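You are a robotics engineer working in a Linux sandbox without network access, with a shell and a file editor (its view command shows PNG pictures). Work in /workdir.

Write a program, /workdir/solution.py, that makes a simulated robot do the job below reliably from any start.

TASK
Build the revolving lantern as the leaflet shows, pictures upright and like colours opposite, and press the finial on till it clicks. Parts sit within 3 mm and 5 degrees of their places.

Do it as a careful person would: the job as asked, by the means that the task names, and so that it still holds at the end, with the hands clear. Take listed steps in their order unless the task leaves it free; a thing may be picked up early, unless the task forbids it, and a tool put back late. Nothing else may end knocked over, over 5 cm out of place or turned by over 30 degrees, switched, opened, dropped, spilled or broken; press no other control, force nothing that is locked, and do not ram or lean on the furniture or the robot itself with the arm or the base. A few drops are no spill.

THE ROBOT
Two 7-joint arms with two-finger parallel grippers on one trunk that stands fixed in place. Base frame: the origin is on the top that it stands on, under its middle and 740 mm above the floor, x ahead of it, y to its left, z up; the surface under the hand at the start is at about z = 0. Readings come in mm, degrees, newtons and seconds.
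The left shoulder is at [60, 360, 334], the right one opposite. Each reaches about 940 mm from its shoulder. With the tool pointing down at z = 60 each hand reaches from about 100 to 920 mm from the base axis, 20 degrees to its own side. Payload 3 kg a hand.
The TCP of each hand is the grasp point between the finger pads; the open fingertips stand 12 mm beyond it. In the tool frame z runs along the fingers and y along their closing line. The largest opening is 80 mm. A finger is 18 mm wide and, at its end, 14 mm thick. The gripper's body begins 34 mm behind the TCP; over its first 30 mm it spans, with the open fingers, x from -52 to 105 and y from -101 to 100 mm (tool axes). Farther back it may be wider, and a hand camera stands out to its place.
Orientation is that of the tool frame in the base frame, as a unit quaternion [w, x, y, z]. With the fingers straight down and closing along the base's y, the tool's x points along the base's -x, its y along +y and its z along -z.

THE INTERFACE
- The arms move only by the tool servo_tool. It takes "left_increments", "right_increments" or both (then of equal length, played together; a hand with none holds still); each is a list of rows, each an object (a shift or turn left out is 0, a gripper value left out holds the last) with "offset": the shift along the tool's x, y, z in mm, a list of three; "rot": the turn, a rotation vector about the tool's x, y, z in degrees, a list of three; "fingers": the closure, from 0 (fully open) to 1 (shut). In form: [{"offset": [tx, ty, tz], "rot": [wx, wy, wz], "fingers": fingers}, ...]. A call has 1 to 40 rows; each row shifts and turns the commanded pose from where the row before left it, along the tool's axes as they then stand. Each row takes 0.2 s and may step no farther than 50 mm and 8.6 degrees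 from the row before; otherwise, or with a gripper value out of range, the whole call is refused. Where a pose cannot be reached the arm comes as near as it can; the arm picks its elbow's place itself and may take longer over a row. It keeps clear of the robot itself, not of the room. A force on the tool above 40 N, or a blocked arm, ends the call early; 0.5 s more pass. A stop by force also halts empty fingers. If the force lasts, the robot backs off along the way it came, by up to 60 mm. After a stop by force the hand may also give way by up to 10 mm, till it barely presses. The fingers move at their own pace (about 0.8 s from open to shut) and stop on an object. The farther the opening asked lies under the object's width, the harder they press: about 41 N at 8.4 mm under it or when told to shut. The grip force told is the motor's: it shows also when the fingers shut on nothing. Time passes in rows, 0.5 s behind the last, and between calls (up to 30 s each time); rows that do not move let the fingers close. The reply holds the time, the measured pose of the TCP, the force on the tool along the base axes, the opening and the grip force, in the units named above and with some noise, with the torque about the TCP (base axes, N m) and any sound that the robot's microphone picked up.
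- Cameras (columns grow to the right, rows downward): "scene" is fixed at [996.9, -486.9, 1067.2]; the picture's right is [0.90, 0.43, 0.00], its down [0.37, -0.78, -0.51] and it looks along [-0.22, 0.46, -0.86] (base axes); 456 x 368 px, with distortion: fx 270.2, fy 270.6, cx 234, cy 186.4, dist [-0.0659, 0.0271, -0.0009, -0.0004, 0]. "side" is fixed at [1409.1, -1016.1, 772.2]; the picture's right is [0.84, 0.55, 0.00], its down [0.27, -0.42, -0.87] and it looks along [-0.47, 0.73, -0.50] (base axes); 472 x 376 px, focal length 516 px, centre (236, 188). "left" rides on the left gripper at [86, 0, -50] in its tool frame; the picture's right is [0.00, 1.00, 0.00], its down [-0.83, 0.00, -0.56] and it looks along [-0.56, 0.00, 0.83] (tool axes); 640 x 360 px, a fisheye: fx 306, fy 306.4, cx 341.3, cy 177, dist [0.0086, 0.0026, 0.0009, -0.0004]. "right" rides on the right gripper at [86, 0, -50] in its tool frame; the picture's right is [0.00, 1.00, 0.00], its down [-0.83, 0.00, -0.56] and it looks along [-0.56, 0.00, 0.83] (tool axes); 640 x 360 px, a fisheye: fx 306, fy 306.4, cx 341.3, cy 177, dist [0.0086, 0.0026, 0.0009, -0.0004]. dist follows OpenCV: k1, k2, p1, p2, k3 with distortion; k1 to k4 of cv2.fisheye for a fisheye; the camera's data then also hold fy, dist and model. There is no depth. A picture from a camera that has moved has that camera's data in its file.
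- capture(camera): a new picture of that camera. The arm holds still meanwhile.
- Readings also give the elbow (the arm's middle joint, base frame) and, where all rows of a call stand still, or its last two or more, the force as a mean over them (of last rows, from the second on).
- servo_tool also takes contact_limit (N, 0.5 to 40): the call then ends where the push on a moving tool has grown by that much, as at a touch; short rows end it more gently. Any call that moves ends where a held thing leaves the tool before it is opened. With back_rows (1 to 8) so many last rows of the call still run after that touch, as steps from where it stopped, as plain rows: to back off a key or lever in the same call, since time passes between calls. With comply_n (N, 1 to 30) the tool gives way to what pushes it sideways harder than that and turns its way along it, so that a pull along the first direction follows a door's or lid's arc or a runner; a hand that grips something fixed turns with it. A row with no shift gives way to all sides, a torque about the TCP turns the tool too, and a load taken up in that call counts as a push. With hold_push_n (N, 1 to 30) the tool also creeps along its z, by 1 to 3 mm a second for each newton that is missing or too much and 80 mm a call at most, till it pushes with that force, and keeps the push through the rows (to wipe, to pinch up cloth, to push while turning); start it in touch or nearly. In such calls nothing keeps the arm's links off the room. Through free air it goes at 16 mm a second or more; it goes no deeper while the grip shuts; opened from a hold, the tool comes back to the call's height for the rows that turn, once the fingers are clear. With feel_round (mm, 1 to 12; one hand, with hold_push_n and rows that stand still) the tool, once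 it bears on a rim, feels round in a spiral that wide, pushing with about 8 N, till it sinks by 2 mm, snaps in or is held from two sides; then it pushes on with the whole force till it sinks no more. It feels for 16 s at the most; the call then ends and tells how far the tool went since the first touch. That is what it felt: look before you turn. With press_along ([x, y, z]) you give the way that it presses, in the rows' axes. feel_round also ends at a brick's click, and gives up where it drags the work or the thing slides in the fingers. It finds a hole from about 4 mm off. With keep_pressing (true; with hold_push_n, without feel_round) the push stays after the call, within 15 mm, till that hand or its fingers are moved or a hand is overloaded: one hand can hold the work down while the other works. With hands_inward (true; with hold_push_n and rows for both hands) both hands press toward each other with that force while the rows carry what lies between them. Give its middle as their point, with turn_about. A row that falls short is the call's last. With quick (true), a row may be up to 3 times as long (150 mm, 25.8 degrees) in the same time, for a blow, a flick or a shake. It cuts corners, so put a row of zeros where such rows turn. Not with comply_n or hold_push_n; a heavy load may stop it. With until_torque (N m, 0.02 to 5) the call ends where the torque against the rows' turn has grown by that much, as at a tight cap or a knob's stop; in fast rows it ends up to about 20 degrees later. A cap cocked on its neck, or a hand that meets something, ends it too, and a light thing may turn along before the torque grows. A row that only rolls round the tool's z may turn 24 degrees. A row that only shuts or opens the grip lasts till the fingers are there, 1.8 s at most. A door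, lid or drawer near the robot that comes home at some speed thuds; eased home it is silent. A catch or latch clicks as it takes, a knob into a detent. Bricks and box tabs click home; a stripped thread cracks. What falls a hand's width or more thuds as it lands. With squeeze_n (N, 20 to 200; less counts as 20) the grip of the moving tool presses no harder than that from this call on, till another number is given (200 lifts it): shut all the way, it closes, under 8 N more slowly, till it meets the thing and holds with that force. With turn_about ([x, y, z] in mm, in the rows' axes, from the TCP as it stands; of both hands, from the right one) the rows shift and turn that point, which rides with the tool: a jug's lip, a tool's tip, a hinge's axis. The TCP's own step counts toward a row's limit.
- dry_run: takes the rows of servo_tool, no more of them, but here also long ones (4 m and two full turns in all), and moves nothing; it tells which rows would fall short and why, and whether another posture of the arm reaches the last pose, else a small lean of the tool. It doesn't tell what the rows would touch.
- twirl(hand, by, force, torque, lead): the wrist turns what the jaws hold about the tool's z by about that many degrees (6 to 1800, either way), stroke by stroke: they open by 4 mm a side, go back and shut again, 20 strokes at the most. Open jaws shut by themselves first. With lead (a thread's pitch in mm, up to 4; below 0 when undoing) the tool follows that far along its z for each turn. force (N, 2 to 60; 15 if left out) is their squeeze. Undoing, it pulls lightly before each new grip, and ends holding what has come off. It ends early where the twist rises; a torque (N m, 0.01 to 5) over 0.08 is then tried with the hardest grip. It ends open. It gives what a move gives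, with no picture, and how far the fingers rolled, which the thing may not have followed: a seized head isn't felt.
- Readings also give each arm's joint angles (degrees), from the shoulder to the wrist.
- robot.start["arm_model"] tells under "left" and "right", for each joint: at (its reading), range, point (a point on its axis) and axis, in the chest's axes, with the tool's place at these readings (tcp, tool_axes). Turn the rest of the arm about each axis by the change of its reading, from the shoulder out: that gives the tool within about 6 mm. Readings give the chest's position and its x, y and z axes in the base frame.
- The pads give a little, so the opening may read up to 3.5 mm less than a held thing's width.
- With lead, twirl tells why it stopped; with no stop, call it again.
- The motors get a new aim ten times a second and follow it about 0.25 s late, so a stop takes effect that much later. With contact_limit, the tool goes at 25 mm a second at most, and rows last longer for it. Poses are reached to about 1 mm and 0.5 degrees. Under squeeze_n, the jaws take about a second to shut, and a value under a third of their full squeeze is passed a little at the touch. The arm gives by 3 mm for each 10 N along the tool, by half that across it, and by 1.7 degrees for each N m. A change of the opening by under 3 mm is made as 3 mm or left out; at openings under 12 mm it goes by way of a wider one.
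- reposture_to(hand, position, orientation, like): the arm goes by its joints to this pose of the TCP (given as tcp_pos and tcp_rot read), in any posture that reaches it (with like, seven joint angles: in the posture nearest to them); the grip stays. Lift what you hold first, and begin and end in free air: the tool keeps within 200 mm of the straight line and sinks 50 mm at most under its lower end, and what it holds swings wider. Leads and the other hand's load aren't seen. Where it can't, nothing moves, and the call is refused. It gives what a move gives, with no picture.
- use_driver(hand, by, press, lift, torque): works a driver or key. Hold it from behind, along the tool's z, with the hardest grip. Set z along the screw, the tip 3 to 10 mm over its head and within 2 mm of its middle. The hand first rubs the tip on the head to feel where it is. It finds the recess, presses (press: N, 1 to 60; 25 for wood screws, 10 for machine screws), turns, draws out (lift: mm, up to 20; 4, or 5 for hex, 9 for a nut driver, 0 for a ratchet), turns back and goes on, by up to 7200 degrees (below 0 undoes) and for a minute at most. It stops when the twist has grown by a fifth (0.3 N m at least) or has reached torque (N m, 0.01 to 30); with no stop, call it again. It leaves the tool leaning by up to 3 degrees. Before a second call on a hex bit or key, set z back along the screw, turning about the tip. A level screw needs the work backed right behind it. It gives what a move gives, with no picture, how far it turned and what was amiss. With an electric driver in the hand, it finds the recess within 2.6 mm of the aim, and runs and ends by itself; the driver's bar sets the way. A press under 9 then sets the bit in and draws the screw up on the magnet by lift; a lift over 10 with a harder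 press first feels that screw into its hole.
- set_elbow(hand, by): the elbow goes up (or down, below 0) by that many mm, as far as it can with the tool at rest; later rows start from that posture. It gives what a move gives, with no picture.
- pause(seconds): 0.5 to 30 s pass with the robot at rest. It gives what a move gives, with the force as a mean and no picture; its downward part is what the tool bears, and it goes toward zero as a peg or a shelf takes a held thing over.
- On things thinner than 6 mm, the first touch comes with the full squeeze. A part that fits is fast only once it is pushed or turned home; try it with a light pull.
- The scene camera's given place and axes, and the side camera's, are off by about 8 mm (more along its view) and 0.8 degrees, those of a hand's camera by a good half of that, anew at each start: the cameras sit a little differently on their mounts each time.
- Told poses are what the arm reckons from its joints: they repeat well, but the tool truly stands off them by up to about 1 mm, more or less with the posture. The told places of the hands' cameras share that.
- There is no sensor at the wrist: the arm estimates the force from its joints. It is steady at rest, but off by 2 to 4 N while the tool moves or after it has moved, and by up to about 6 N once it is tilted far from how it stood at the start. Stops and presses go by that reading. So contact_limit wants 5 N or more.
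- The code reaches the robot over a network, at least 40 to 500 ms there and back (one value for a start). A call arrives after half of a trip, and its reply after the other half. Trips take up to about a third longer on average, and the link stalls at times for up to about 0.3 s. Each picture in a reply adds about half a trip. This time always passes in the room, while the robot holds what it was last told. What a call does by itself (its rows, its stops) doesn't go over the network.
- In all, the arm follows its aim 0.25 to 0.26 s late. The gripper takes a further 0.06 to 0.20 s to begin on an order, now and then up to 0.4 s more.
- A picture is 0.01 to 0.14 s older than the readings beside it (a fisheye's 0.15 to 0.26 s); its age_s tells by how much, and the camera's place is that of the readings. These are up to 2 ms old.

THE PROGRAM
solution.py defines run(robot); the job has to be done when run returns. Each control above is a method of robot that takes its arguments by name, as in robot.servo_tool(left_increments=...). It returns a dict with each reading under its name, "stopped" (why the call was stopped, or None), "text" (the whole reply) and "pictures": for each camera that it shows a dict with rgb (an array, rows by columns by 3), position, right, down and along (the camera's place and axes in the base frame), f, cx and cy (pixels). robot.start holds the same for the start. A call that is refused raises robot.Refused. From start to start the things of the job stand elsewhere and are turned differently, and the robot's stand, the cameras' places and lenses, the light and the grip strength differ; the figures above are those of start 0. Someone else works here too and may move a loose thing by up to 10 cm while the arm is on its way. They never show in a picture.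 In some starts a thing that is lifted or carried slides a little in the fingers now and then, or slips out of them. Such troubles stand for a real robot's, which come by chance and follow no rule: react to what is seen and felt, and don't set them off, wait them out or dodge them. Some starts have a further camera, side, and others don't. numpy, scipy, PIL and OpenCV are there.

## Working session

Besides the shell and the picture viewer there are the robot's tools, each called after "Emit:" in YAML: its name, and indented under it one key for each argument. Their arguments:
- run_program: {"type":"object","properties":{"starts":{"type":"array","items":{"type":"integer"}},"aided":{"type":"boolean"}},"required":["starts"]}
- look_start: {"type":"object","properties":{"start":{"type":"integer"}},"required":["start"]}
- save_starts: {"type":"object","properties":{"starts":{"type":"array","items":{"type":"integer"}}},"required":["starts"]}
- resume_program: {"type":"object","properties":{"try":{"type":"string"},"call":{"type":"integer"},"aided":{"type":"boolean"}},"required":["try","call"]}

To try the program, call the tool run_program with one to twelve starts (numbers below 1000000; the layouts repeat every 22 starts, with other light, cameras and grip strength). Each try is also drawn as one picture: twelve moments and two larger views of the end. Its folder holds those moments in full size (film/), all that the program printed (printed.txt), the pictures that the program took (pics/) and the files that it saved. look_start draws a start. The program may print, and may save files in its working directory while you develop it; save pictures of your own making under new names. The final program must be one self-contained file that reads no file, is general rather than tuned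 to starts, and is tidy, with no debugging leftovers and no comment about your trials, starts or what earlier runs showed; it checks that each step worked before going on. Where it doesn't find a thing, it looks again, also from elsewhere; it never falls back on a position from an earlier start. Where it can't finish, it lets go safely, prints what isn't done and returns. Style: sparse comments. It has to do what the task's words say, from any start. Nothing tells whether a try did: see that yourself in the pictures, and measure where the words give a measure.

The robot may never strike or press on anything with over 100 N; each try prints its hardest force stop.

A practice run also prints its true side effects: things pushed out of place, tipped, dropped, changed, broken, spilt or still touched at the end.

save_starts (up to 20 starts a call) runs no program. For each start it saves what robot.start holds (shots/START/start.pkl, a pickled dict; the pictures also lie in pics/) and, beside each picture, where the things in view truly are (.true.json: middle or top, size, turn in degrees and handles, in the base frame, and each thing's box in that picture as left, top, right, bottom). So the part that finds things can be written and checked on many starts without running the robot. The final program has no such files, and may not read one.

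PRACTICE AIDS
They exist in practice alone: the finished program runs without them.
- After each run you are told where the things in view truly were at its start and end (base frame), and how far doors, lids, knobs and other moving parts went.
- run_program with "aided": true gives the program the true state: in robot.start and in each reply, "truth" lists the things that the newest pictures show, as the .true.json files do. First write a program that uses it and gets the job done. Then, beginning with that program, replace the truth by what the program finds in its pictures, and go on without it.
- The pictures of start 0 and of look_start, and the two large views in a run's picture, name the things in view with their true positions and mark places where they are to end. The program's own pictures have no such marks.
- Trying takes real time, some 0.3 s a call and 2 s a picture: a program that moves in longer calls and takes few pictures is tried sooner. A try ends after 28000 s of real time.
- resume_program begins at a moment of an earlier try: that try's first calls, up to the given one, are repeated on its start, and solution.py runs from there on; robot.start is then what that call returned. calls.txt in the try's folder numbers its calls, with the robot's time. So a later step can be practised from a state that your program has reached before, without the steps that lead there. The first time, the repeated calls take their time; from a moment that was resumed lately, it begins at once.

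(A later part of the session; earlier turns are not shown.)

```bash
cd /workdir; ls; wc -l src/*.py dev/*.py; cat src/a_geom.py src/b_arm.py
```

```text
dev
pics
runs
shots
solution.py
src
start0
view
   71 src/a_geom.py
  158 src/b_arm.py
   58 src/c_parts.py
  151 src/d_view.py
   88 src/e_find.py
  128 src/f_fit.py
   96 src/g_scene.py
   94 src/h_plan.py
  133 src/i_body.py
  145 src/j_build.py
   15 dev/build.py
   10 dev/cp.py
   17 dev/data.py
   12 dev/det.py
   13 dev/det2.py
   25 dev/det3.py
   22 dev/dims.py
   18 dev/draw.py
   58 dev/feas.py
   35 dev/feas2.py
   24 dev/feas3.py
   20 dev/feas4.py
   27 dev/feas5.py
   26 dev/fv.py
   42 dev/hooks.py
   39 dev/kin.py
   44 dev/lib0.py
    9 dev/load.py
    9 dev/m1.py
    9 dev/m2.py
   21 dev/m3.py
    8 dev/m4.py
   17 dev/m5.py
   35 dev/meas.py
   17 dev/montage.py
   21 dev/plan1.py
    8 dev/res.py
   14 dev/show.py
    2 dev/sub.py
   19 dev/tab.py
    4 dev/tab2.py
   17 dev/top.py
   71 dev/vis.py
   25 dev/world0.py
   22 dev/x1.py
   29 dev/x2.py
 1926 total
"""Builds the revolving lantern with two arms and their hand cameras (mm, degrees, base frame)."""
import itertools
from collections import namedtuple

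import cv2
import numpy as np
from scipy.optimize import least_squares
from scipy.spatial.transform import Rotation

HANDS = ('right', 'left')
OTHER = {'right': 'left', 'left': 'right'}
UP = np.array([0., 0., 1.])


class Failed(Exception):
    """A step could not be done."""


# ---------------------------------------------------------------- poses

def pose(x=0., y=0., z=0., yaw=0., pitch=0., roll=0.):
    T = np.eye(4)
    T[:3, :3] = Rotation.from_euler('ZYX', [yaw, pitch, roll], degrees=True).as_matrix()
    T[:3, 3] = x, y, z
    return T


def twist(d):
    T = np.eye(4)
    T[:3, :3] = Rotation.from_rotvec(d[3:], degrees=True).as_matrix()
    T[:3, 3] = d[:3]
    return T


def moved(T, shift):
    T = np.array(T)
    T[..., :3, 3] += shift
    return T


def apply(T, points):
    return np.asarray(points, float) @ T[:3, :3].T + T[:3, 3]


def inv(T):
    return np.linalg.inv(T)


def unit(v):
    return v / (np.linalg.norm(v, axis=-1, keepdims=True) + 1e-12)


def dot(a, b):
    return (a * b).sum(-1)


def yaw_of(T):
    return np.degrees(np.arctan2(T[1, 0], T[0, 0]))


def lean_of(T):
    return np.degrees(np.arccos(np.clip(T[2, 2], -1, 1)))


def rotvec(R):
    return Rotation.from_matrix(R).as_rotvec(degrees=True)


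def tool_pose(point, heading, tilt=0., spin=0.):
    """Fingers leaning by tilt toward heading; with no spin the camera rides on the upper side."""
    return pose(*point, heading, 180 - tilt) @ pose(yaw=180 + spin)


# ---------------------------------------------------------------- arm model

LINKS = ((0, 0, 0), (0, 0, -90), (0, 316, 90), (82.5, 0, 90), (-82.5, 384, -90), (0, 0, 90), (88, 0, 90))
TOOL_LENGTH = 207.
STRAIGHT_ELBOW = np.arctan2(82.5, 316) + np.arctan2(82.5, 384)


class Arm:
    def __init__(self, hand, chest):
        self.hand = hand
        s = self.side = 1 if hand == 'right' else -1
        self.shoulder = np.array(chest, float) + [60, -360 * s, 0]
        self.signs = np.array([s, 1, s, -1, s, -1, s])
        self.zero = np.array([0, 0, 0, 0, 0, 180, 0])
        self.low = np.radians([-156, -92, -156, -166, -156, 10, -45 * s - 154])
        self.high = np.radians([156, 92, 156, -35, 156, 200, -45 * s + 154])
        # Balls (x, y, z, radius) that cover the links, by the frame that they ride on.
        self.link_balls = {
            2: [(0, 0, -190, 75), (0, 0, -100, 75), (40, 0, -20, 85)],
            3: [(0, 0, 45, 75), (0, 0, -45, 75), (-70, 50, 0, 78)],
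            4: [(0, 0, -275, 64), (0, 0, -228, 64), (0, 60 * s, -185, 44), (0, 80 * s, -150, 37),
                (0, 85 * s, -120, 36), (0, 85 * s, -90, 37), (0, 85 * s, -55, 44), (0, 82 * s, 0, 57),
                (0, 38 * s, 0, 57), (0, -6 * s, 0, 57)],
            7: [(0, 0, -228, 54), (0, 0, -190, 54)]}
        body = [(x, y, -46, 15) for x in (-11, 11) for y in np.linspace(-90, 90, 13)]
        body += [(0, y, -70, 27) for y in np.linspace(-79, 79, 9)]
        body += [(0, y, -90, 28) for y in np.linspace(-77, 77, 7)]
        body += [(x, y, -62, 18) for x in (-16, 16) for y in (-30, -10, 10, 30)]
        body += [(-42, y, z, 14) for y in (-8, 8) for z in (-53, -71)]
        body += [(x, y, z, 15) for x in (85, 100) for y in (-7, 7) for z in (-58, -73)]
        body += [(40, 0, -88, 20), (62, 0, -80, 20), (0, 0, -128, 50), (0, 0, -155, 50),
                 (0, -68 * s, -134, 33), (0, 65 * s, -120, 18), (0, 90 * s, -120, 18)]
        self.body_balls = np.array(body, float)

    def from_readings(self, angles):
        return np.radians(self.zero + self.signs * np.array(angles, float))

    def to_readings(self, q):
        return ((np.degrees(q) - self.zero) * self.signs).tolist()

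    def frames(self, q):
        q = np.atleast_2d(q)
        T, out = moved(np.eye(4), self.shoulder), []
        for (a, d, alpha), angle in zip(LINKS, q.T):
            turn = np.tile(np.eye(4), (len(q), 1, 1))
            turn[:, 0, 0] = turn[:, 1, 1] = np.cos(angle)
            turn[:, 1, 0] = np.sin(angle)
            turn[:, 0, 1] = -turn[:, 1, 0]
            turn[:, 2, 3] = d
            T = T @ pose(a, roll=alpha) @ turn
            out.append(T)
        return np.stack(out + [T @ pose(z=TOOL_LENGTH, yaw=180)], 1)

    def allows(self, q):
        return ((q > self.low) & (q < self.high)).all(-1)

    def solve(self, T, swivel):
        """Joints for tool poses T with the elbow swung sideways by swivel; nan where out of reach."""
        upper, fore = np.hypot(316, 82.5), np.hypot(384, 82.5)
        axis = T[:, :3, 2]
        flange = T[:, :3, 3] - TOOL_LENGTH * axis - self.shoulder
        forearm = unit(flange) - .5 * UP
        swivel = np.radians(swivel)[:, None]
        for _ in range(12):
            wrist = flange - 88 * unit(forearm - dot(forearm, axis)[:, None] * axis)
            d = np.linalg.norm(wrist, axis=1, keepdims=True)
            u = wrist / d
            across = unit(np.cross(UP, u))
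            v = np.cos(swivel) * np.cross(u, across) + np.sin(swivel) * across
            rise = np.arccos(np.clip((upper**2 + d**2 - fore**2) / (2 * upper * d), -1, 1)) + np.arctan2(82.5, 316)
            fall = np.arccos(np.clip((fore**2 + d**2 - upper**2) / (2 * fore * d), -1, 1)) + np.arctan2(82.5, 384)
            forearm = np.cos(fall) * u - np.sin(fall) * v
        z3, x3 = np.cos(rise) * u + np.sin(rise) * v, np.sin(rise) * u - np.cos(rise) * v
        back = np.where(dot(z3[:, :2], u[:, :2]) < 0, -1, 1)
        q = np.zeros((len(T), 7))
        q[:, 0] = np.arctan2(back * z3[:, 1], back * z3[:, 0])
        q[:, 1] = back * np.arccos(z3[:, 2])
        local = np.einsum('nji,nj->ni', self.frames(q)[:, 2, :3, :3], x3)
        q[:, 2] = np.arctan2(local[:, 1], local[:, 0])
        q[:, 3] = -(rise + fall)[:, 0]
        R = self.frames(q)[:, 3, :3, :3].transpose(0, 2, 1) @ T[:, :3, :3]
        q[:, 4] = np.arctan2(-R[:, 2, 2], R[:, 0, 2])
        q[:, 5] = np.arccos(np.clip(-R[:, 1, 2], -1, 1))
        middle = (self.low[6] + self.high[6]) / 2
        q[:, 6] = (np.arctan2(R[:, 1, 1], -R[:, 1, 0]) - middle + np.pi) % (2 * np.pi) - np.pi + middle
        miss = np.linalg.norm(self.frames(q)[:, 7, :3, 3] - T[:, :3, 3], axis=1)
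        q[(miss > .5) | ~self.allows(q)] = np.nan
        return q

    def follow(self, q, T, steps):
        """Joints after a straight servo move from q to the tool poses T; nan where it falls short."""
        lost = np.isnan(q[:, 0])
        q = np.where(lost[:, None], (self.low + self.high) / 2, q)
        for left in list(range(steps, 0, -1)) + [1]:
            F = self.frames(q)
            axes, tcp = F[:, :7, :3, 2], F[:, 7, :3, 3]
            J = np.concatenate([np.cross(axes, tcp[:, None] - F[:, :7, :3, 3]) / 300, axes], 2)
            turn = np.radians(rotvec(T[:, :3, :3] @ F[:, 7, :3, :3].transpose(0, 2, 1)))
            error = np.hstack([(T[:, :3, 3] - tcp) / 300, turn])[..., None] / left
            q = q + (J @ np.linalg.solve(J.transpose(0, 2, 1) @ J + 1e-5 * np.eye(6), error))[..., 0]
            lost |= ~self.allows(q)
        q[lost | (np.abs(error).max((1, 2)) > .02)] = np.nan
        return q

    def hand_balls(self, gap):
        rows = [(x, 7, z, 6.5) for x in (-3, 3) for z in (5.5, -3)] + [(0, 11, -14, 10), (0, 15, -26, 11)]
        fingers = [(x, s * (gap / 2 + y), z, r) for x, y, z, r in rows for s in (-1, 1)]
        return np.vstack([fingers, self.body_balls])

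    def balls(self, q, tool_balls=None):
        F = self.frames(q)
        parts = list(self.link_balls.items()) + ([] if tool_balls is None else [(7, tool_balls)])
        return np.concatenate([placed_balls(F[:, i], np.array(b, float)) for i, b in parts], 1)


def placed_balls(T, balls):
    centres = balls[:, :3] @ T[:, :3, :3].transpose(0, 2, 1) + T[:, None, :3, 3]
    return np.concatenate([centres, np.broadcast_to(balls[:, 3:], centres.shape[:2] + (1,))], 2)


Solid = namedtuple('Solid', 'form pose half paint')


def clearances(solids, balls, cap=60.):
    """Gap between each ball (x, y, z, radius) and the nearest solid."""
    flat = balls.reshape(-1, 4).T.astype(np.float32)
    best = np.full(flat.shape[1], cap, np.float32)
    for s in solids:
        R, origin = s.pose[:3, :3].astype(np.float32), s.pose[:3, 3:].astype(np.float32)
        d = np.abs(R.T @ (flat[:3] - origin)) - s.half[:, None].astype(np.float32)
        near = np.flatnonzero(np.maximum(np.maximum(d[0], d[1]), d[2]) - flat[3] < best)
        r = 0 if s.form == 'box' else s.half[0]
        x, y, z = d[0, near] + r, d[1, near] + r, d[2, near]
        side = np.hypot(np.maximum(x, 0), np.maximum(y, 0)) + np.minimum(np.maximum(x, y), 0) - r
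        full = np.hypot(np.maximum(side, 0), np.maximum(z, 0)) + np.minimum(np.maximum(side, z), 0)
        if s.form == 'ball':
            full = np.sqrt(x * x + y * y + (z + r)**2) - r
        best[near] = np.minimum(best[near], full - flat[3, near])
    return best.reshape(balls.shape[:-1])


def cast(solids, eye, rays):
    """Distance along each ray to each solid; inf where it misses."""
    out = np.full((len(solids), len(rays)), np.inf)
    for row, s in zip(out, solids):
        o, d = (eye - s.pose[:3, 3]) @ s.pose[:3, :3], rays @ s.pose[:3, :3] + 1e-12
        enter, leave = ((-np.sign(d) * s.half - o) / d).max(1), ((np.sign(d) * s.half - o) / d).min(1)
        if s.form != 'box':
            n = 2 if s.form == 'rod' else 3
            a, b = dot(d[:, :n], d[:, :n]), d[:, :n] @ o[:n]
            root = b * b - a * (o[:n] @ o[:n] - s.half[0]**2)
            half = np.sign(root) * np.sqrt(np.abs(root))
            enter, leave = np.maximum(enter, (-b - half) / a), np.minimum(leave, (-b + half) / a)
        hit = (enter < leave) & (enter > 0)
        row[hit] = enter[hit]
    return out
```

```bash
cd /workdir; cat src/c_parts.py src/d_view.py src/e_find.py
```

```text
# ---------------------------------------------------------------- parts

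def box(hx, hy, z0, z1, x=0., y=0., paint=None):
    return Solid('box', pose(x, y, (z0 + z1) / 2), np.array([hx, hy, (z1 - z0) / 2]), paint)


def rod(r, z0, z1, paint=None):
    return box(r, r, z0, z1, paint=paint)._replace(form='rod')


def ball(r, z, paint=None):
    return box(r, r, z - r, z + r, paint=paint)._replace(form='ball')


def slope(x0, z0, x1, z1, half_width, paint=None):
    T = pose((x0 + x1) / 2, 0, (z0 + z1) / 2, pitch=np.degrees(np.arctan2(x1 - x0, z1 - z0)))
    return Solid('box', T, np.array([2, half_width, np.hypot(x1 - x0, z1 - z0) / 2]), paint)


CORNERS = ((53, 53), (-53, 53), (-53, -53), (53, -53))
POST_SLOTS = (-40, 0, 40, 80)
PANEL_SLOTS = (-54, -18, 18, 54)

# A part has its origin in the middle of its lowest face; the outlines of painted solids are looked for.
SHAPES = {
    'base': [box(70, 70, 0, 18, paint='lacquer'), rod(24.5, 18, 21.8, 'lacquer'), rod(24.5, 21.8, 22, 'gold')]
    + [box(4.5, 4.5, 18, 18.05, x, y, 'dark') for x, y in CORNERS],
    'light': [rod(20, 0, 16.5), rod(20, 16.5, 18, 'ivory'), rod(3.3, 18, 18.05, 'dark')],
    'spindle': [rod(3, 0, 81, 'wood'), rod(7, 12, 27, 'wood')],
    'drum': [rod(34, 0, 54), rod(33, 54, 54.1, 'fan'), rod(7, 54, 72, 'red')],
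    'post': [box(4, 4, 1, 127, paint='wood'), box(3, 3, 127, 132), box(8, 8, 11, 121, paint='wood')],
    'panel': [box(48, 2, 0, 109, paint='print'), box(48, 2, 108.9, 109.05, paint='red')],
    'frame': [box(70, 16.85, 0, 12, 0, s, 'lacquer') for s in (-53.15, 53.15)]
    + [box(16.85, 70, 0, 12, s, 0, 'lacquer') for s in (-53.15, 53.15)]
    + [box(4.8, 4.8, 12, 12.05, x, y, 'dark') for x, y in CORNERS],
    'roof': [box(35, 35, 0, 10), box(63, 63, 10, 12.8, paint='green'), box(50, 50, 12, 19, paint='green'),
             box(31, 31, 19, 29, paint='green'), box(13, 13, 36, 53, paint='red'), rod(3, 53, 61, 'gold')],
    'finial': [ball(10.5, 9.5, 'wood'), ball(6.5, 23.5, 'wood')],
    'post stand': [box(100, 30, 0, 18, paint='wood')],
    'panel stand': [box(45, 75, 0, 26, paint='wood')],
    'unknown': [box(260, 1200, 0, 270, 700)],
    'leaflet': [slope(95, 1, -55, 264, 210, 'paper'), slope(-94, 0, -57, 262, 128),
                box(96, 210, 0, 4, paint='paper')],
}


def kind_of(name):
    return name.split('#')[0]


def placed(T, solids):
    return [s._replace(pose=T @ s.pose) for s in solids]


def solids_of(name, T):
    return placed(T, SHAPES[kind_of(name)])


# ---------------------------------------------------------------- pictures

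def ramp(x, start, end):
    return np.clip((x - start) / (end - start), 0, 1)


def likeness(paint, rgb):
    """How well colours, given relative to the table's grey, match a paint (0 to 1)."""
    r, g, b = np.moveaxis(np.maximum(rgb, .05), -1, 0)
    warm, blue, bright = np.log(r / g), np.log(b / g), np.maximum(r, g)
    if paint in ('red', 'lacquer'):
        return ramp(warm, .4, .75) * ramp(blue, -.35, -.2) * ramp(bright, .3, .45)
    if paint == 'green':
        return ramp(warm, -.15, -.35)
    if paint in ('wood', 'gold', 'fan'):
        return ramp(blue, -.1, -.22) * ramp(warm, 0, .08) * ramp(warm, .8, .55)
    if paint == 'cream':
        return ramp(bright, 1.15, 1.4) * ramp(blue, -.02, -.06) * ramp(warm, .2, .1)
    if paint == 'ivory':
        return ramp(blue, -.04, -.09) * ramp(warm, .18, .11) * ramp(bright, .5, .7)
    if paint == 'white':
        return ramp(np.minimum(g, b), .85, 1.3)
    if paint == 'dark':
        return ramp(bright, .95, .65)
    if paint == 'print':
        return np.maximum(ramp(warm, .25, .4), ramp(blue, -.5, -.65))
    return ramp(np.hypot(warm, blue), .2, .1) * ramp(bright, .5, .7)


class View:
    """A picture from a hand's fisheye camera."""

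    def __init__(self, picture, hand, tool, gap):
        self.hand, self.tool, self.rgb = hand, tool, picture['rgb']
        self.told = np.eye(4)
        self.told[:3, :3] = Rotation.from_matrix(
            np.array([picture['right'], picture['down'], picture['along']], float).T).as_matrix()
        self.told[:3, 3] = picture['position']
        self.pose = self.told
        self.focal = np.array([picture['f'], picture.get('fy', picture['f'])])
        self.centre = np.array([picture['cx'], picture['cy']])
        self.lens = np.r_[picture['dist'][3::-1], 1]
        self.size = np.array(self.rgb.shape[1::-1])
        self.fingers = placed(tool, [s for y in (-1, 1) for s in (
            box(9.5, 8, -8, 13, 0, y * (gap / 2 + 7.5)), box(11, 14, -36, -8, 0, y * (gap / 2 + 15)))])
        self.image, self.maps = None, {}

    @property
    def eye(self):
        return self.pose[:3, 3]

    def project(self, points):
        X = (points - self.eye) @ self.pose[:3, :3]
        r = np.hypot(X[..., 0], X[..., 1]) + 1e-9
        angle = np.minimum(np.arctan2(r, X[..., 2]), 1.5)
        return X[..., :2] * (angle * np.polyval(self.lens, angle**2) / r)[..., None] * self.focal + self.centre

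    def local_rays(self, pixels):
        x = (pixels - self.centre) / self.focal
        angle = radius = np.linalg.norm(x, axis=-1) + 1e-9
        for _ in range(4):
            angle = radius / np.polyval(self.lens, angle**2)
        return np.concatenate([x * (np.sin(angle) / radius)[..., None], np.cos(angle)[..., None]], -1)

    def rays(self, pixels):
        return self.local_rays(pixels) @ self.pose[:3, :3].T

    def shows(self, pixels, margin=3):
        inside = ((pixels > margin) & (pixels < self.size - 1 - margin)).all(-1)
        return inside & (np.linalg.norm((pixels - self.centre) / self.focal, axis=-1) < 1.04)

    def sees(self, points, solids=(), slack=3.):
        distance = np.linalg.norm(points - self.eye, axis=1)
        first = cast(self.fingers + list(solids), self.eye, unit(points - self.eye)).min(0)
        return self.shows(self.project(points)) & (first > distance - slack)

    def read(self, image, pixels):
        pixels = pixels.astype(np.float32)
        return cv2.remap(image, pixels[..., 0], pixels[..., 1], cv2.INTER_LINEAR, borderMode=cv2.BORDER_REPLICATE)

    def colours(self, points):
        return self.read(self.image, self.project(points)[None])[0]

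    def balance(self, grey):
        """Scales the colours by the table's grey, or by the one given if too little of the table shows."""
        table = grid(np.arange(660, 930, 10), np.arange(-550, 450, 10), [0])
        pixels = self.project(table)
        seen = self.read(self.rgb, pixels[None])[0][self.sees(table)].astype(float)
        seen = seen[np.ptp(seen, axis=1) < .2 * seen.max(1)]
        if len(seen) > 150:
            grey = np.median(seen, 0)
        self.image = cv2.GaussianBlur((self.rgb / grey).astype(np.float32), (0, 0), .6)
        return grey

    def map(self, paint):
        if paint not in self.maps:
            self.maps[paint] = likeness(paint, self.image).astype(np.float32)
        return self.maps[paint]


def grid(*axes):
    return np.array(list(itertools.product(*axes)), float)


def ray_miss(p1, r1, p2, r2):
    """How far two rays pass each other (about in pixels), and how far along each they do."""
    n = np.cross(r1, r2)
    square, apart = dot(n, n) + 1e-12, p2 - p1
    d1, d2 = dot(np.cross(apart, r2), n) / square, dot(np.cross(apart, r1), n) / square
    return 300 * dot(apart, n) / np.sqrt(square) / np.hypot(d1, d2), d1, d2


def calibrate(views):
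    """How each camera really sits on its hand, from the features that the views share."""
    sift, features = cv2.SIFT_create(contrastThreshold=.015, enable_precise_upscale=True), []
    for v in views:
        points, marks = sift.detectAndCompute(cv2.cvtColor(v.rgb, cv2.COLOR_RGB2GRAY), None)
        small = np.array([p.size < 8 for p in points])
        features.append((v.local_rays(np.array([p.pt for p in points])[small]),
                         np.sqrt(marks / marks.sum(1, keepdims=True))[small]))
    told, pairs = np.array([v.told for v in views]), []
    for i, j in itertools.combinations(range(len(views)), 2):
        (a, marks_a), (b, marks_b) = features[i], features[j]
        unlike = np.sqrt(np.maximum(0, 2 - 2 * marks_a @ marks_b.T))
        m, n = np.nonzero(unlike < .6)
        miss, d1, d2 = ray_miss(told[i, :3, 3], a[m] @ told[i, :3, :3].T, told[j, :3, 3], b[n] @ told[j, :3, :3].T)
        off = (np.abs(miss) > 8) | (np.minimum(d1, d2) < 120)
        unlike[m[off], n[off]] = 2
        best, (first, second) = unlike.argmin(1), np.partition(unlike, 1, 1)[:, :2].T
        sure = (first < .45) & (first < .75 * second) & (unlike.argmin(0)[best] == np.arange(len(a)))
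        pairs += [(i, j, *a[k], *b[best[k]]) for k in np.flatnonzero(sure)]
    pairs = np.array(pairs)
    i, j = pairs[:, :2].T.astype(int)
    hands = [HANDS.index(v.hand) for v in views]
    spread = np.array([[5, 5, 5, .5, .5, .5]] * 2 + [[.4, .4, .4, .04, .04, .04]] * len(views))

    def residuals(x, scale):
        d = x.reshape(-1, 6) * spread
        d = d[hands] + d[2:]
        eyes = told[:, :3, 3] + (told[:, :3, :3] @ d[:, :3, None])[..., 0]
        R = told[:, :3, :3] @ Rotation.from_rotvec(d[:, 3:], degrees=True).as_matrix()
        miss = ray_miss(eyes[i], np.einsum('nab,nb->na', R[i], pairs[:, 2:5]),
                        eyes[j], np.einsum('nab,nb->na', R[j], pairs[:, 5:8]))[0]
        return np.r_[np.sign(miss) * np.sqrt(np.log1p((miss / scale)**2)) * scale / .4, x]

    x = np.zeros(spread.size)
    for scale in (3, 1, .5):
        x = least_squares(residuals, x, args=(scale,), max_nfev=8).x
    return {hand: twist(d) for hand, d in zip(HANDS, x.reshape(-1, 6) * spread)}


# ---------------------------------------------------------------- finding parts

def spots(paint, weight, z, points):
    return [(paint, z, x, y, weight / len(points)) for x, y in points]


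def circle(r, n=12, x=0.):
    a = np.arange(n) * 2 * np.pi / n
    return np.c_[x + r * np.cos(a), r * np.sin(a)]


def outline(hx, hy, n=5):
    t = np.linspace(-.85, .85, n)
    return np.vstack([grid(t * hx, (-hy, hy)), grid((-hx, hx), t * hy)])


# Turns to try, and the colours expected (weight over 0) or not (under 0) around a part on the table.
PROBES = {
    'base': (range(0, 90, 5), spots('red', .5, 18, outline(63, 63)) + spots('red', .5, 18, outline(30, 30, 3))
             + spots('red', -.7, 18, outline(82, 82))),
    'frame': (range(0, 90, 5), spots('red', .5, 24, outline(62, 62)) + spots('red', .5, 24, outline(43, 43))
              + spots('red', -.6, 24, outline(82, 82)) + spots('red', -.6, 24, outline(15, 15, 2))),
    'roof': (range(0, 90, 5), spots('green', .7, 12, outline(57, 57)) + spots('red', .3, 54, circle(7, 6))
             + spots('green', -.7, 12, outline(71, 71))),
    'light': ([0], spots('cream', 1, 18, np.vstack([circle(9), circle(16)])) + spots('cream', -1, 18, circle(27))),
    'drum': ([0], spots('fan', .7, 54, circle(24, 17)) + spots('red', .5, 72, circle(3, 4))
             + spots('fan', -.5, 54, circle(41, 17))),
    'finial': (range(0, 360, 15), spots('wood', .5, 10, circle(7, 8)) + spots('wood', .5, 6, circle(3.5, 6, 13))
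               + spots('wood', -.8, 10, circle(28, 16, 4)) + spots('wood', -.4, 10, circle(15, 8)[2:7])
               + spots('red', -1, 10, circle(16, 8, 4)) + spots('green', -1, 10, circle(16, 8, 4))),
    'post stand': (range(0, 360, 3), spots('wood', .7, 18, outline(94, 24, 7))
                   + spots('wood', .3, 120, grid(POST_SLOTS, [0])) + spots('wood', -.7, 18, outline(110, 40, 7))),
    'panel stand': (range(0, 180, 4), spots('print', .4, 110, grid((-40, -20, 0, 20, 40), PANEL_SLOTS))
                    + spots('print', .6, 54, grid((-40, -20, 0, 20, 40), PANEL_SLOTS))
                    + spots('print', -.7, 110, outline(60, 68)) + spots('red', -.5, 18, outline(30, 36))),
    'leaflet': (np.arange(-21, 21.1, 1.5), [p for inset, weight in ((6, .5), (-6, -.5)) for p in
                spots('white', weight, 2, grid([96 - inset], np.linspace(-200, 200, 21)))
                + spots('white', weight, 2, grid(range(-10, 91, 10), (inset - 210, 210 - inset)))]),
}


class Maps:
    """Several views laid over each other on level planes."""
    CELL, MARGIN = 2, 130

    def __init__(self, views, solids, x_range=(440, 960), y_range=(-720, 1000)):
        self.views, self.layers, self.planes = views, {}, {}
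        self.xs, self.ys = (np.arange(*r, self.CELL, dtype=np.float32) for r in (x_range, y_range))
        self.depths = []
        for v in views:
            pixels = np.stack(np.meshgrid(*(np.arange(0, n + 4, 4.) for n in v.size)), -1)
            depth = cast(v.fingers + solids, v.eye, v.rays(pixels.reshape(-1, 2))).min(0).reshape(pixels.shape[:2])
            self.depths.append(np.where(v.shows(pixels), np.minimum(depth, 650), 0).astype(np.float32))

    def layer(self, paint, z):
        if z not in self.planes:
            points = np.stack(np.meshgrid(self.xs, self.ys, [z]), -1)[:, :, 0]
            self.planes[z] = []
            for v, depth in zip(self.views, self.depths):
                pixels, distance = v.project(points).astype(np.float32), np.linalg.norm(points - v.eye, axis=-1)
                weight = (v.read(depth, pixels / 4) > distance - 5) * np.minimum(300 / distance, 1)
                self.planes[z].append((pixels, weight.astype(np.float32)))
        if (paint, z) not in self.layers:
            total = sum(v.read(v.map(paint), p) * w for v, (p, w) in zip(self.views, self.planes[z]))
            mean = total / (sum(w for _, w in self.planes[z]) + .1)
            self.layers[paint, z] = np.pad(cv2.GaussianBlur(mean, (0, 0), .8), self.MARGIN)
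        return self.layers[paint, z]

    def find(self, kind, count=1, apart=40):
        """The best places for a part, as (score, pose on the table)."""
        yaws, probes = PROBES[kind]
        best = np.full((len(self.ys), len(self.xs)), -9, np.float32)
        turn = np.zeros_like(best)
        for yaw in yaws:
            score, R = np.zeros_like(best), pose(yaw=yaw)[:2, :2]
            for paint, z, x, y, weight in probes:
                i, j = np.rint(R @ [x, y] / self.CELL).astype(int) + self.MARGIN
                score = cv2.scaleAdd(self.layer(paint, z)[j:j + len(self.ys), i:i + len(self.xs)], weight, score)
            turn[score > best] = yaw
            best = np.maximum(best, score)
        found = []
        for _ in range(count):
            j, i = np.unravel_index(best.argmax(), best.shape)
            found.append((float(best[j, i]), pose(self.xs[i], self.ys[j], 0, turn[j, i])))
            best[np.hypot(self.xs - self.xs[i], self.ys[:, None] - self.ys[j]) < apart] = -9
        return found
```

```bash
cd /workdir; cat src/f_fit.py src/g_scene.py
```

```text
# ---------------------------------------------------------------- fitting outlines

def edges(solid, eye, step):
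    """Points and directions along the lines that can form a solid's outline from the eye."""
    half, e, lines = solid.half, apply(inv(solid.pose), eye), []

    def line(middle, axis):
        n = int(np.clip(2 * half[axis] / step, 0, 50))
        t = (np.arange(n)[:, None] + .5) / max(n, 1) * 2 - 1
        lines.append((middle + t * half * np.eye(3)[axis], np.tile(np.eye(3)[axis], (n, 1))))

    def ring(middle, u, v, r):
        n = int(np.clip(6.3 * r / step, 12, 90))
        c, s = circle(1, n).T[:, :, None]
        lines.append((middle + r * (c * u + s * v), c * v - s * u))

    if solid.form == 'box':
        for axis, a, b in itertools.product(range(3), (-1, 1), (-1, 1)):
            corner = np.insert([a, b], axis, 0) * half
            if (corner * (e - corner) > 0).sum() in (1, 1 + (solid.paint == 'lacquer')):
                line(corner, axis)
    elif solid.form == 'rod':
        for z in (-half[2], half[2]):
            ring(z * UP, *np.eye(3)[:2], half[0])
        spread = np.arccos(min(1, half[0] / np.hypot(*e[:2])))
        for a in np.arctan2(e[1], e[0]) + np.array([-spread, spread]):
            line(half * [np.cos(a), np.sin(a), 0], 2)
    else:
        u, k = unit(np.cross(e, [.3, .5, .8])), half[0]**2 / (e @ e)
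        ring(k * e, u, np.cross(unit(e), u), half[0] * np.sqrt(1 - k))
    points, directions = (np.vstack(x) for x in zip(*lines or [(np.zeros((0, 3)),) * 2]))
    return apply(solid.pose, points), directions @ solid.pose[:3, :3].T


def paints_hit(solids, eye, rays):
    """Distances to the solids, and the paint that each ray meets; lacquer shows none at a grazing angle."""
    hits = cast(solids, eye, rays)
    first = np.where(np.isfinite(hits.min(0)), hits.argmin(0), -1)
    seen = np.array([s.paint or '' for s in solids] + [''])[first]
    for i in set(first[seen == 'lacquer']):
        s, at = solids[i], np.flatnonzero(first == i)
        face = (np.abs(apply(inv(s.pose), eye + rays[at] * hits[i, at, None])) - s.half).argmax(1)
        seen[at[(np.abs(dot(rays[at], s.pose[:3, :3].T[face])) < .36) & (s.form == 'box')]] = ''
    return hits, seen


def visible_outline(view, own, others):
    """Where a part's paints should end in a view: points, pixels, outward normals and paints."""
    step = max(1., np.linalg.norm(own[0].pose[:3, 3] - view.eye) / 100)
    pieces = [edges(s, view.eye, step) + (s.paint,) for s in own if s.paint]
    points, directions = (np.vstack([p[i] for p in pieces]) for i in (0, 1))
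    paints = np.concatenate([[p[2]] * len(p[0]) for p in pieces])
    pixels = view.project(points)
    normals = unit(view.project(points + .1 * directions) - pixels) @ [[0, 1], [-1, 0]]
    keep = view.shows(pixels, 6)
    points, pixels, normals, paints = points[keep], pixels[keep], normals[keep], paints[keep]
    distance, sides = np.linalg.norm(points - view.eye, axis=1), []
    for side in (-1, 1):
        rays = view.rays(pixels + side * 1.2 * normals)
        hits, seen = paints_hit(own + view.fingers + others, view.eye, rays)
        sides.append((seen == paints, hits.min(0) - distance, hits[len(own):].min(0) - distance))
    (in_a, depth_a, other_a), (in_b, depth_b, other_b) = sides
    keep = (in_a != in_b) & (np.abs(np.where(in_a, depth_a, depth_b)) < 12) & (np.minimum(other_a, other_b) > -4)
    keep &= np.where(in_a, depth_b, depth_a) > -6
    return points[keep], pixels[keep], (normals * np.where(in_a, 1, -1)[:, None])[keep], paints[keep]


def trace(view, pixels, normals, paints, reach):
    """How far outward from the pixels each paint ends in the picture, and how surely."""
    steps = np.arange(-reach - 2, reach + 2.1, .5)
    lines = pixels[:, None] + steps[:, None] * normals[:, None]
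    sideways = normals[:, None] @ [[0, 1], [-1, 0]]
    colours = np.mean([view.read(view.image, lines + k * sideways) for k in (-1, 0, 1)], 0)
    steep = np.linalg.norm(colours[:, 2:] - colours[:, :-2], axis=2)[:, 2:-2]
    before, peak, after = steep[:, :-2], steep[:, 1:-1], steep[:, 2:]
    gate = np.zeros_like(peak)
    for paint in set(paints):
        like = likeness(paint, colours[paints == paint])
        gate[paints == paint] = like[:, :-8] * (1 - (0 if paint == 'paper' else .9) * like[:, 8:])
    sure = gate * ramp(peak, .01, .08) * ((peak >= before) & (peak > after))
    best = (sure * np.sqrt(peak) * np.exp(-.7 * (steps[4:-4] / reach)**2)).argmax(1)
    at = np.arange(len(pixels)), best
    between = (before[at] - after[at]) / np.minimum(before[at] - 2 * peak[at] + after[at], -1e-6) / 4
    return steps[4:-4][best] + np.clip(between, -.25, .25), sure[at]


def leverage(T, points, gradients):
    """Change of the residuals with a small twist of the frame T."""
    g = gradients @ T[:3, :3]
    return np.hstack([g, np.radians(np.cross(apply(inv(T), points), g))])


def outline_terms(view, own, others, reach):
    points, pixels, normals, paints = visible_outline(view, own, others)
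    if not len(points):
        return np.zeros((0, 3)), np.zeros((0, 3)), np.zeros(0), np.zeros(0)
    gradients = np.stack([dot(view.project(points + .1 * e) - pixels, normals) * 10 for e in np.eye(3)], 1)
    return (points, gradients) + trace(view, pixels, normals, paints, reach)


def robust_solve(J, offsets, sure, prior, stiffness, reach):
    """The step that explains the offsets best; outliers count less and less."""
    x = np.zeros(J.shape[1])
    for scale in np.geomspace(reach, max(.5, reach / 5), 8):
        w = sure / (1 + ((offsets - J @ x) / scale)**2)**2
        x = np.linalg.solve(J.T * w @ J + np.diag(stiffness), J.T * w @ offsets - stiffness * prior)
    return x


def fit(views, shape, T, spread, others, pivot=None, reaches=(8, 4, 2)):
    """The pose of a part that matches its outline in the views, and the share of it that is found there.

    spread tells how far the part may be off T, as shifts and turns in the frame pivot."""
    pivot = T if pivot is None else pivot
    total, stiffness = np.zeros(7), 1 / np.r_[np.maximum(spread, 1e-3), .3]**2
    for reach in reaches:
        frame = pivot @ twist(total[:6])
        terms = [outline_terms(v, placed(frame @ inv(pivot) @ T, shape), others, reach) for v in views]
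        points, gradients, offsets, sure = (np.concatenate(x) for x in zip(*terms))
        if len(points) < 6:
            return T, 0.
        J, offsets = np.c_[leverage(frame, points, gradients), np.ones(len(points))], offsets - total[6]
        step = robust_solve(J, offsets, sure, total, stiffness, reach)
        total += step
    share = np.mean(np.minimum(1, 2 * sure) * (np.abs(offsets - J @ step) < 1))
    return pivot @ twist(total[:6]) @ inv(pivot) @ T, float(share)


# ---------------------------------------------------------------- the scene

FINIAL_REST = pose(z=10.5, pitch=109) @ pose(z=-9.5)
ON_TABLE = np.array([6, 6, 0, 0, 0, 6.])
# How far a part that rests somewhere may be off its assumed pose (shifts, then turns).
PLAY = {'frame': [6, 6, 3, 5, 5, 6], 'light': [6, 6, 0, 0, 0, 0], 'drum': [6, 6, 0, 0, 0, 0],
        'finial': [6, 6, 0, 0, 0, 20], 'post': [.3, .3, 0, 1, 1, 1], 'spindle': [.3, .3, 0, 1, 1, 0],
        'panel': [1.5, .8, 0, 2, 0, .7], 'leaflet': [10, 20, 0, 0, 0, 2]}
LOOSE = ('base', 'frame', 'roof', 'post stand', 'panel stand', 'drum', 'light', 'finial')
SEATS = {'post stand': {'spindle': pose(-80, 0, 6), **{f'post#{i}': pose(x, 0, 7) for i, x in enumerate(POST_SLOTS)}},
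         'panel stand': {f'panel#{i}': pose(0, y, 8) for i, y in enumerate(PANEL_SLOTS)}}
TABLE = box(1500, 1500, -50, 0)


class Scene:
    """The poses of all known things by name, and what each stands in or is built on."""

    def __init__(self):
        self.poses, self.carriers = {}, {}

    def copy(self):
        scene = Scene()
        scene.poses, scene.carriers = dict(self.poses), dict(self.carriers)
        return scene

    def riders(self, name):
        return [rider for rider, carrier in self.carriers.items() if carrier == name]

    def solids(self, but=()):
        return [s for name, T in self.poses.items() if name not in but for s in solids_of(name, T)]

    def move(self, name, T):
        if name not in self.poses:
            for rider, seat in SEATS.get(name, {}).items():
                self.poses[rider], self.carriers[rider] = seat, name
        change = T @ inv(self.poses.get(name, np.eye(4)))
        self.poses.update({rider: change @ self.poses[rider] for rider in self.riders(name)})
        self.poses[name] = T

    def measure(self, name, views, start=None, reaches=(8, 4, 2)):
        kind, T = kind_of(name), self.poses[name] if start is None else start
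        pivot = T @ inv(FINIAL_REST) if kind == 'finial' else T
        views = [v for v in views if np.linalg.norm(v.project(T[:3, 3]) - v.centre) < 400]
        if not views:
            return T, 0.
        return fit(views, SHAPES[kind], T, PLAY.get(kind, ON_TABLE), self.solids([name]), pivot, reaches)

    def find_leaflets(self, views):
        found = [self.measure('leaflet', views, T @ pose(yaw=facing), (12, 6, 3))
                 for _, T in Maps(views, [], (440, 720)).find('leaflet', 8) for facing in (0, 180)]
        kept = []
        for T, share in sorted(found, key=lambda f: -f[1]):
            if share > .42 and all(abs(T[1, 3] - other[1, 3]) > 420 for other in kept):
                kept.append(T)
        self.poses.update({f'leaflet#{i}': T for i, T in enumerate(kept)})
        return len(kept)

    def find(self, kind, views, maps):
        """Puts a loose part where it fits best, apart from the other things; tells how well it does."""
        best, others = (0., None), self.solids([kind] + self.riders(kind))
        for score, T in maps.find(kind, 6 if kind == 'finial' else 2):
            if score < .4 or clearances(others, np.r_[T[:2, 3], 9, 9][None])[0] < -3:
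                continue
            starts = {'frame': [T @ pose(z=12)], 'finial': [T @ FINIAL_REST, T @ pose(8, yaw=180) @ FINIAL_REST]}
            for start in starts.get(kind, [T]):
                trial = self.copy()
                trial.move(kind, start)
                found, share = trial.measure(kind, views)
                best = max(best, (share * score, found), key=lambda b: b[0])
        if best[0] > .25:
            self.move(kind, best[1])
        return best[0]

    def refine(self, views):
        """Moves things and camera mounts together till all outlines match; returns the mounts' change."""
        names = [n for n in self.poses if kind_of(n) in ('base', 'frame', 'roof', 'post stand', 'light')]
        spread = np.r_[np.tile([2, 2, 2, .1, .1, .1], 2), np.ravel([PLAY.get(n, ON_TABLE) for n in names])]
        change = {hand: np.eye(4) for hand in HANDS}
        for reach in (3, 2):
            rows = []
            for (i, name), v in itertools.product(enumerate(names), views):
                T = self.poses[name]
                points, gradients, offsets, sure = outline_terms(v, solids_of(name, T), self.solids([name]), reach)
                J = np.zeros((len(points), len(spread) // 6, 6))
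                J[:, HANDS.index(v.hand)], J[:, 2 + i] = -leverage(v.pose, points, gradients), leverage(T, points, gradients)
                rows.append((J.reshape(len(points), len(spread)), offsets, sure / 20))
            J, offsets, sure = (np.concatenate(x) for x in zip(*rows))
            steps = robust_solve(J, offsets, sure, 0, 1 / np.maximum(spread, 1e-3)**2, reach).reshape(-1, 6)
            for v in views:
                v.pose = v.pose @ twist(steps[HANDS.index(v.hand)])
            change = {hand: change[hand] @ twist(step) for hand, step in zip(HANDS, steps)}
            for name, step in zip(names, steps[2:]):
                self.move(name, self.poses[name] @ twist(step))
        return change
```

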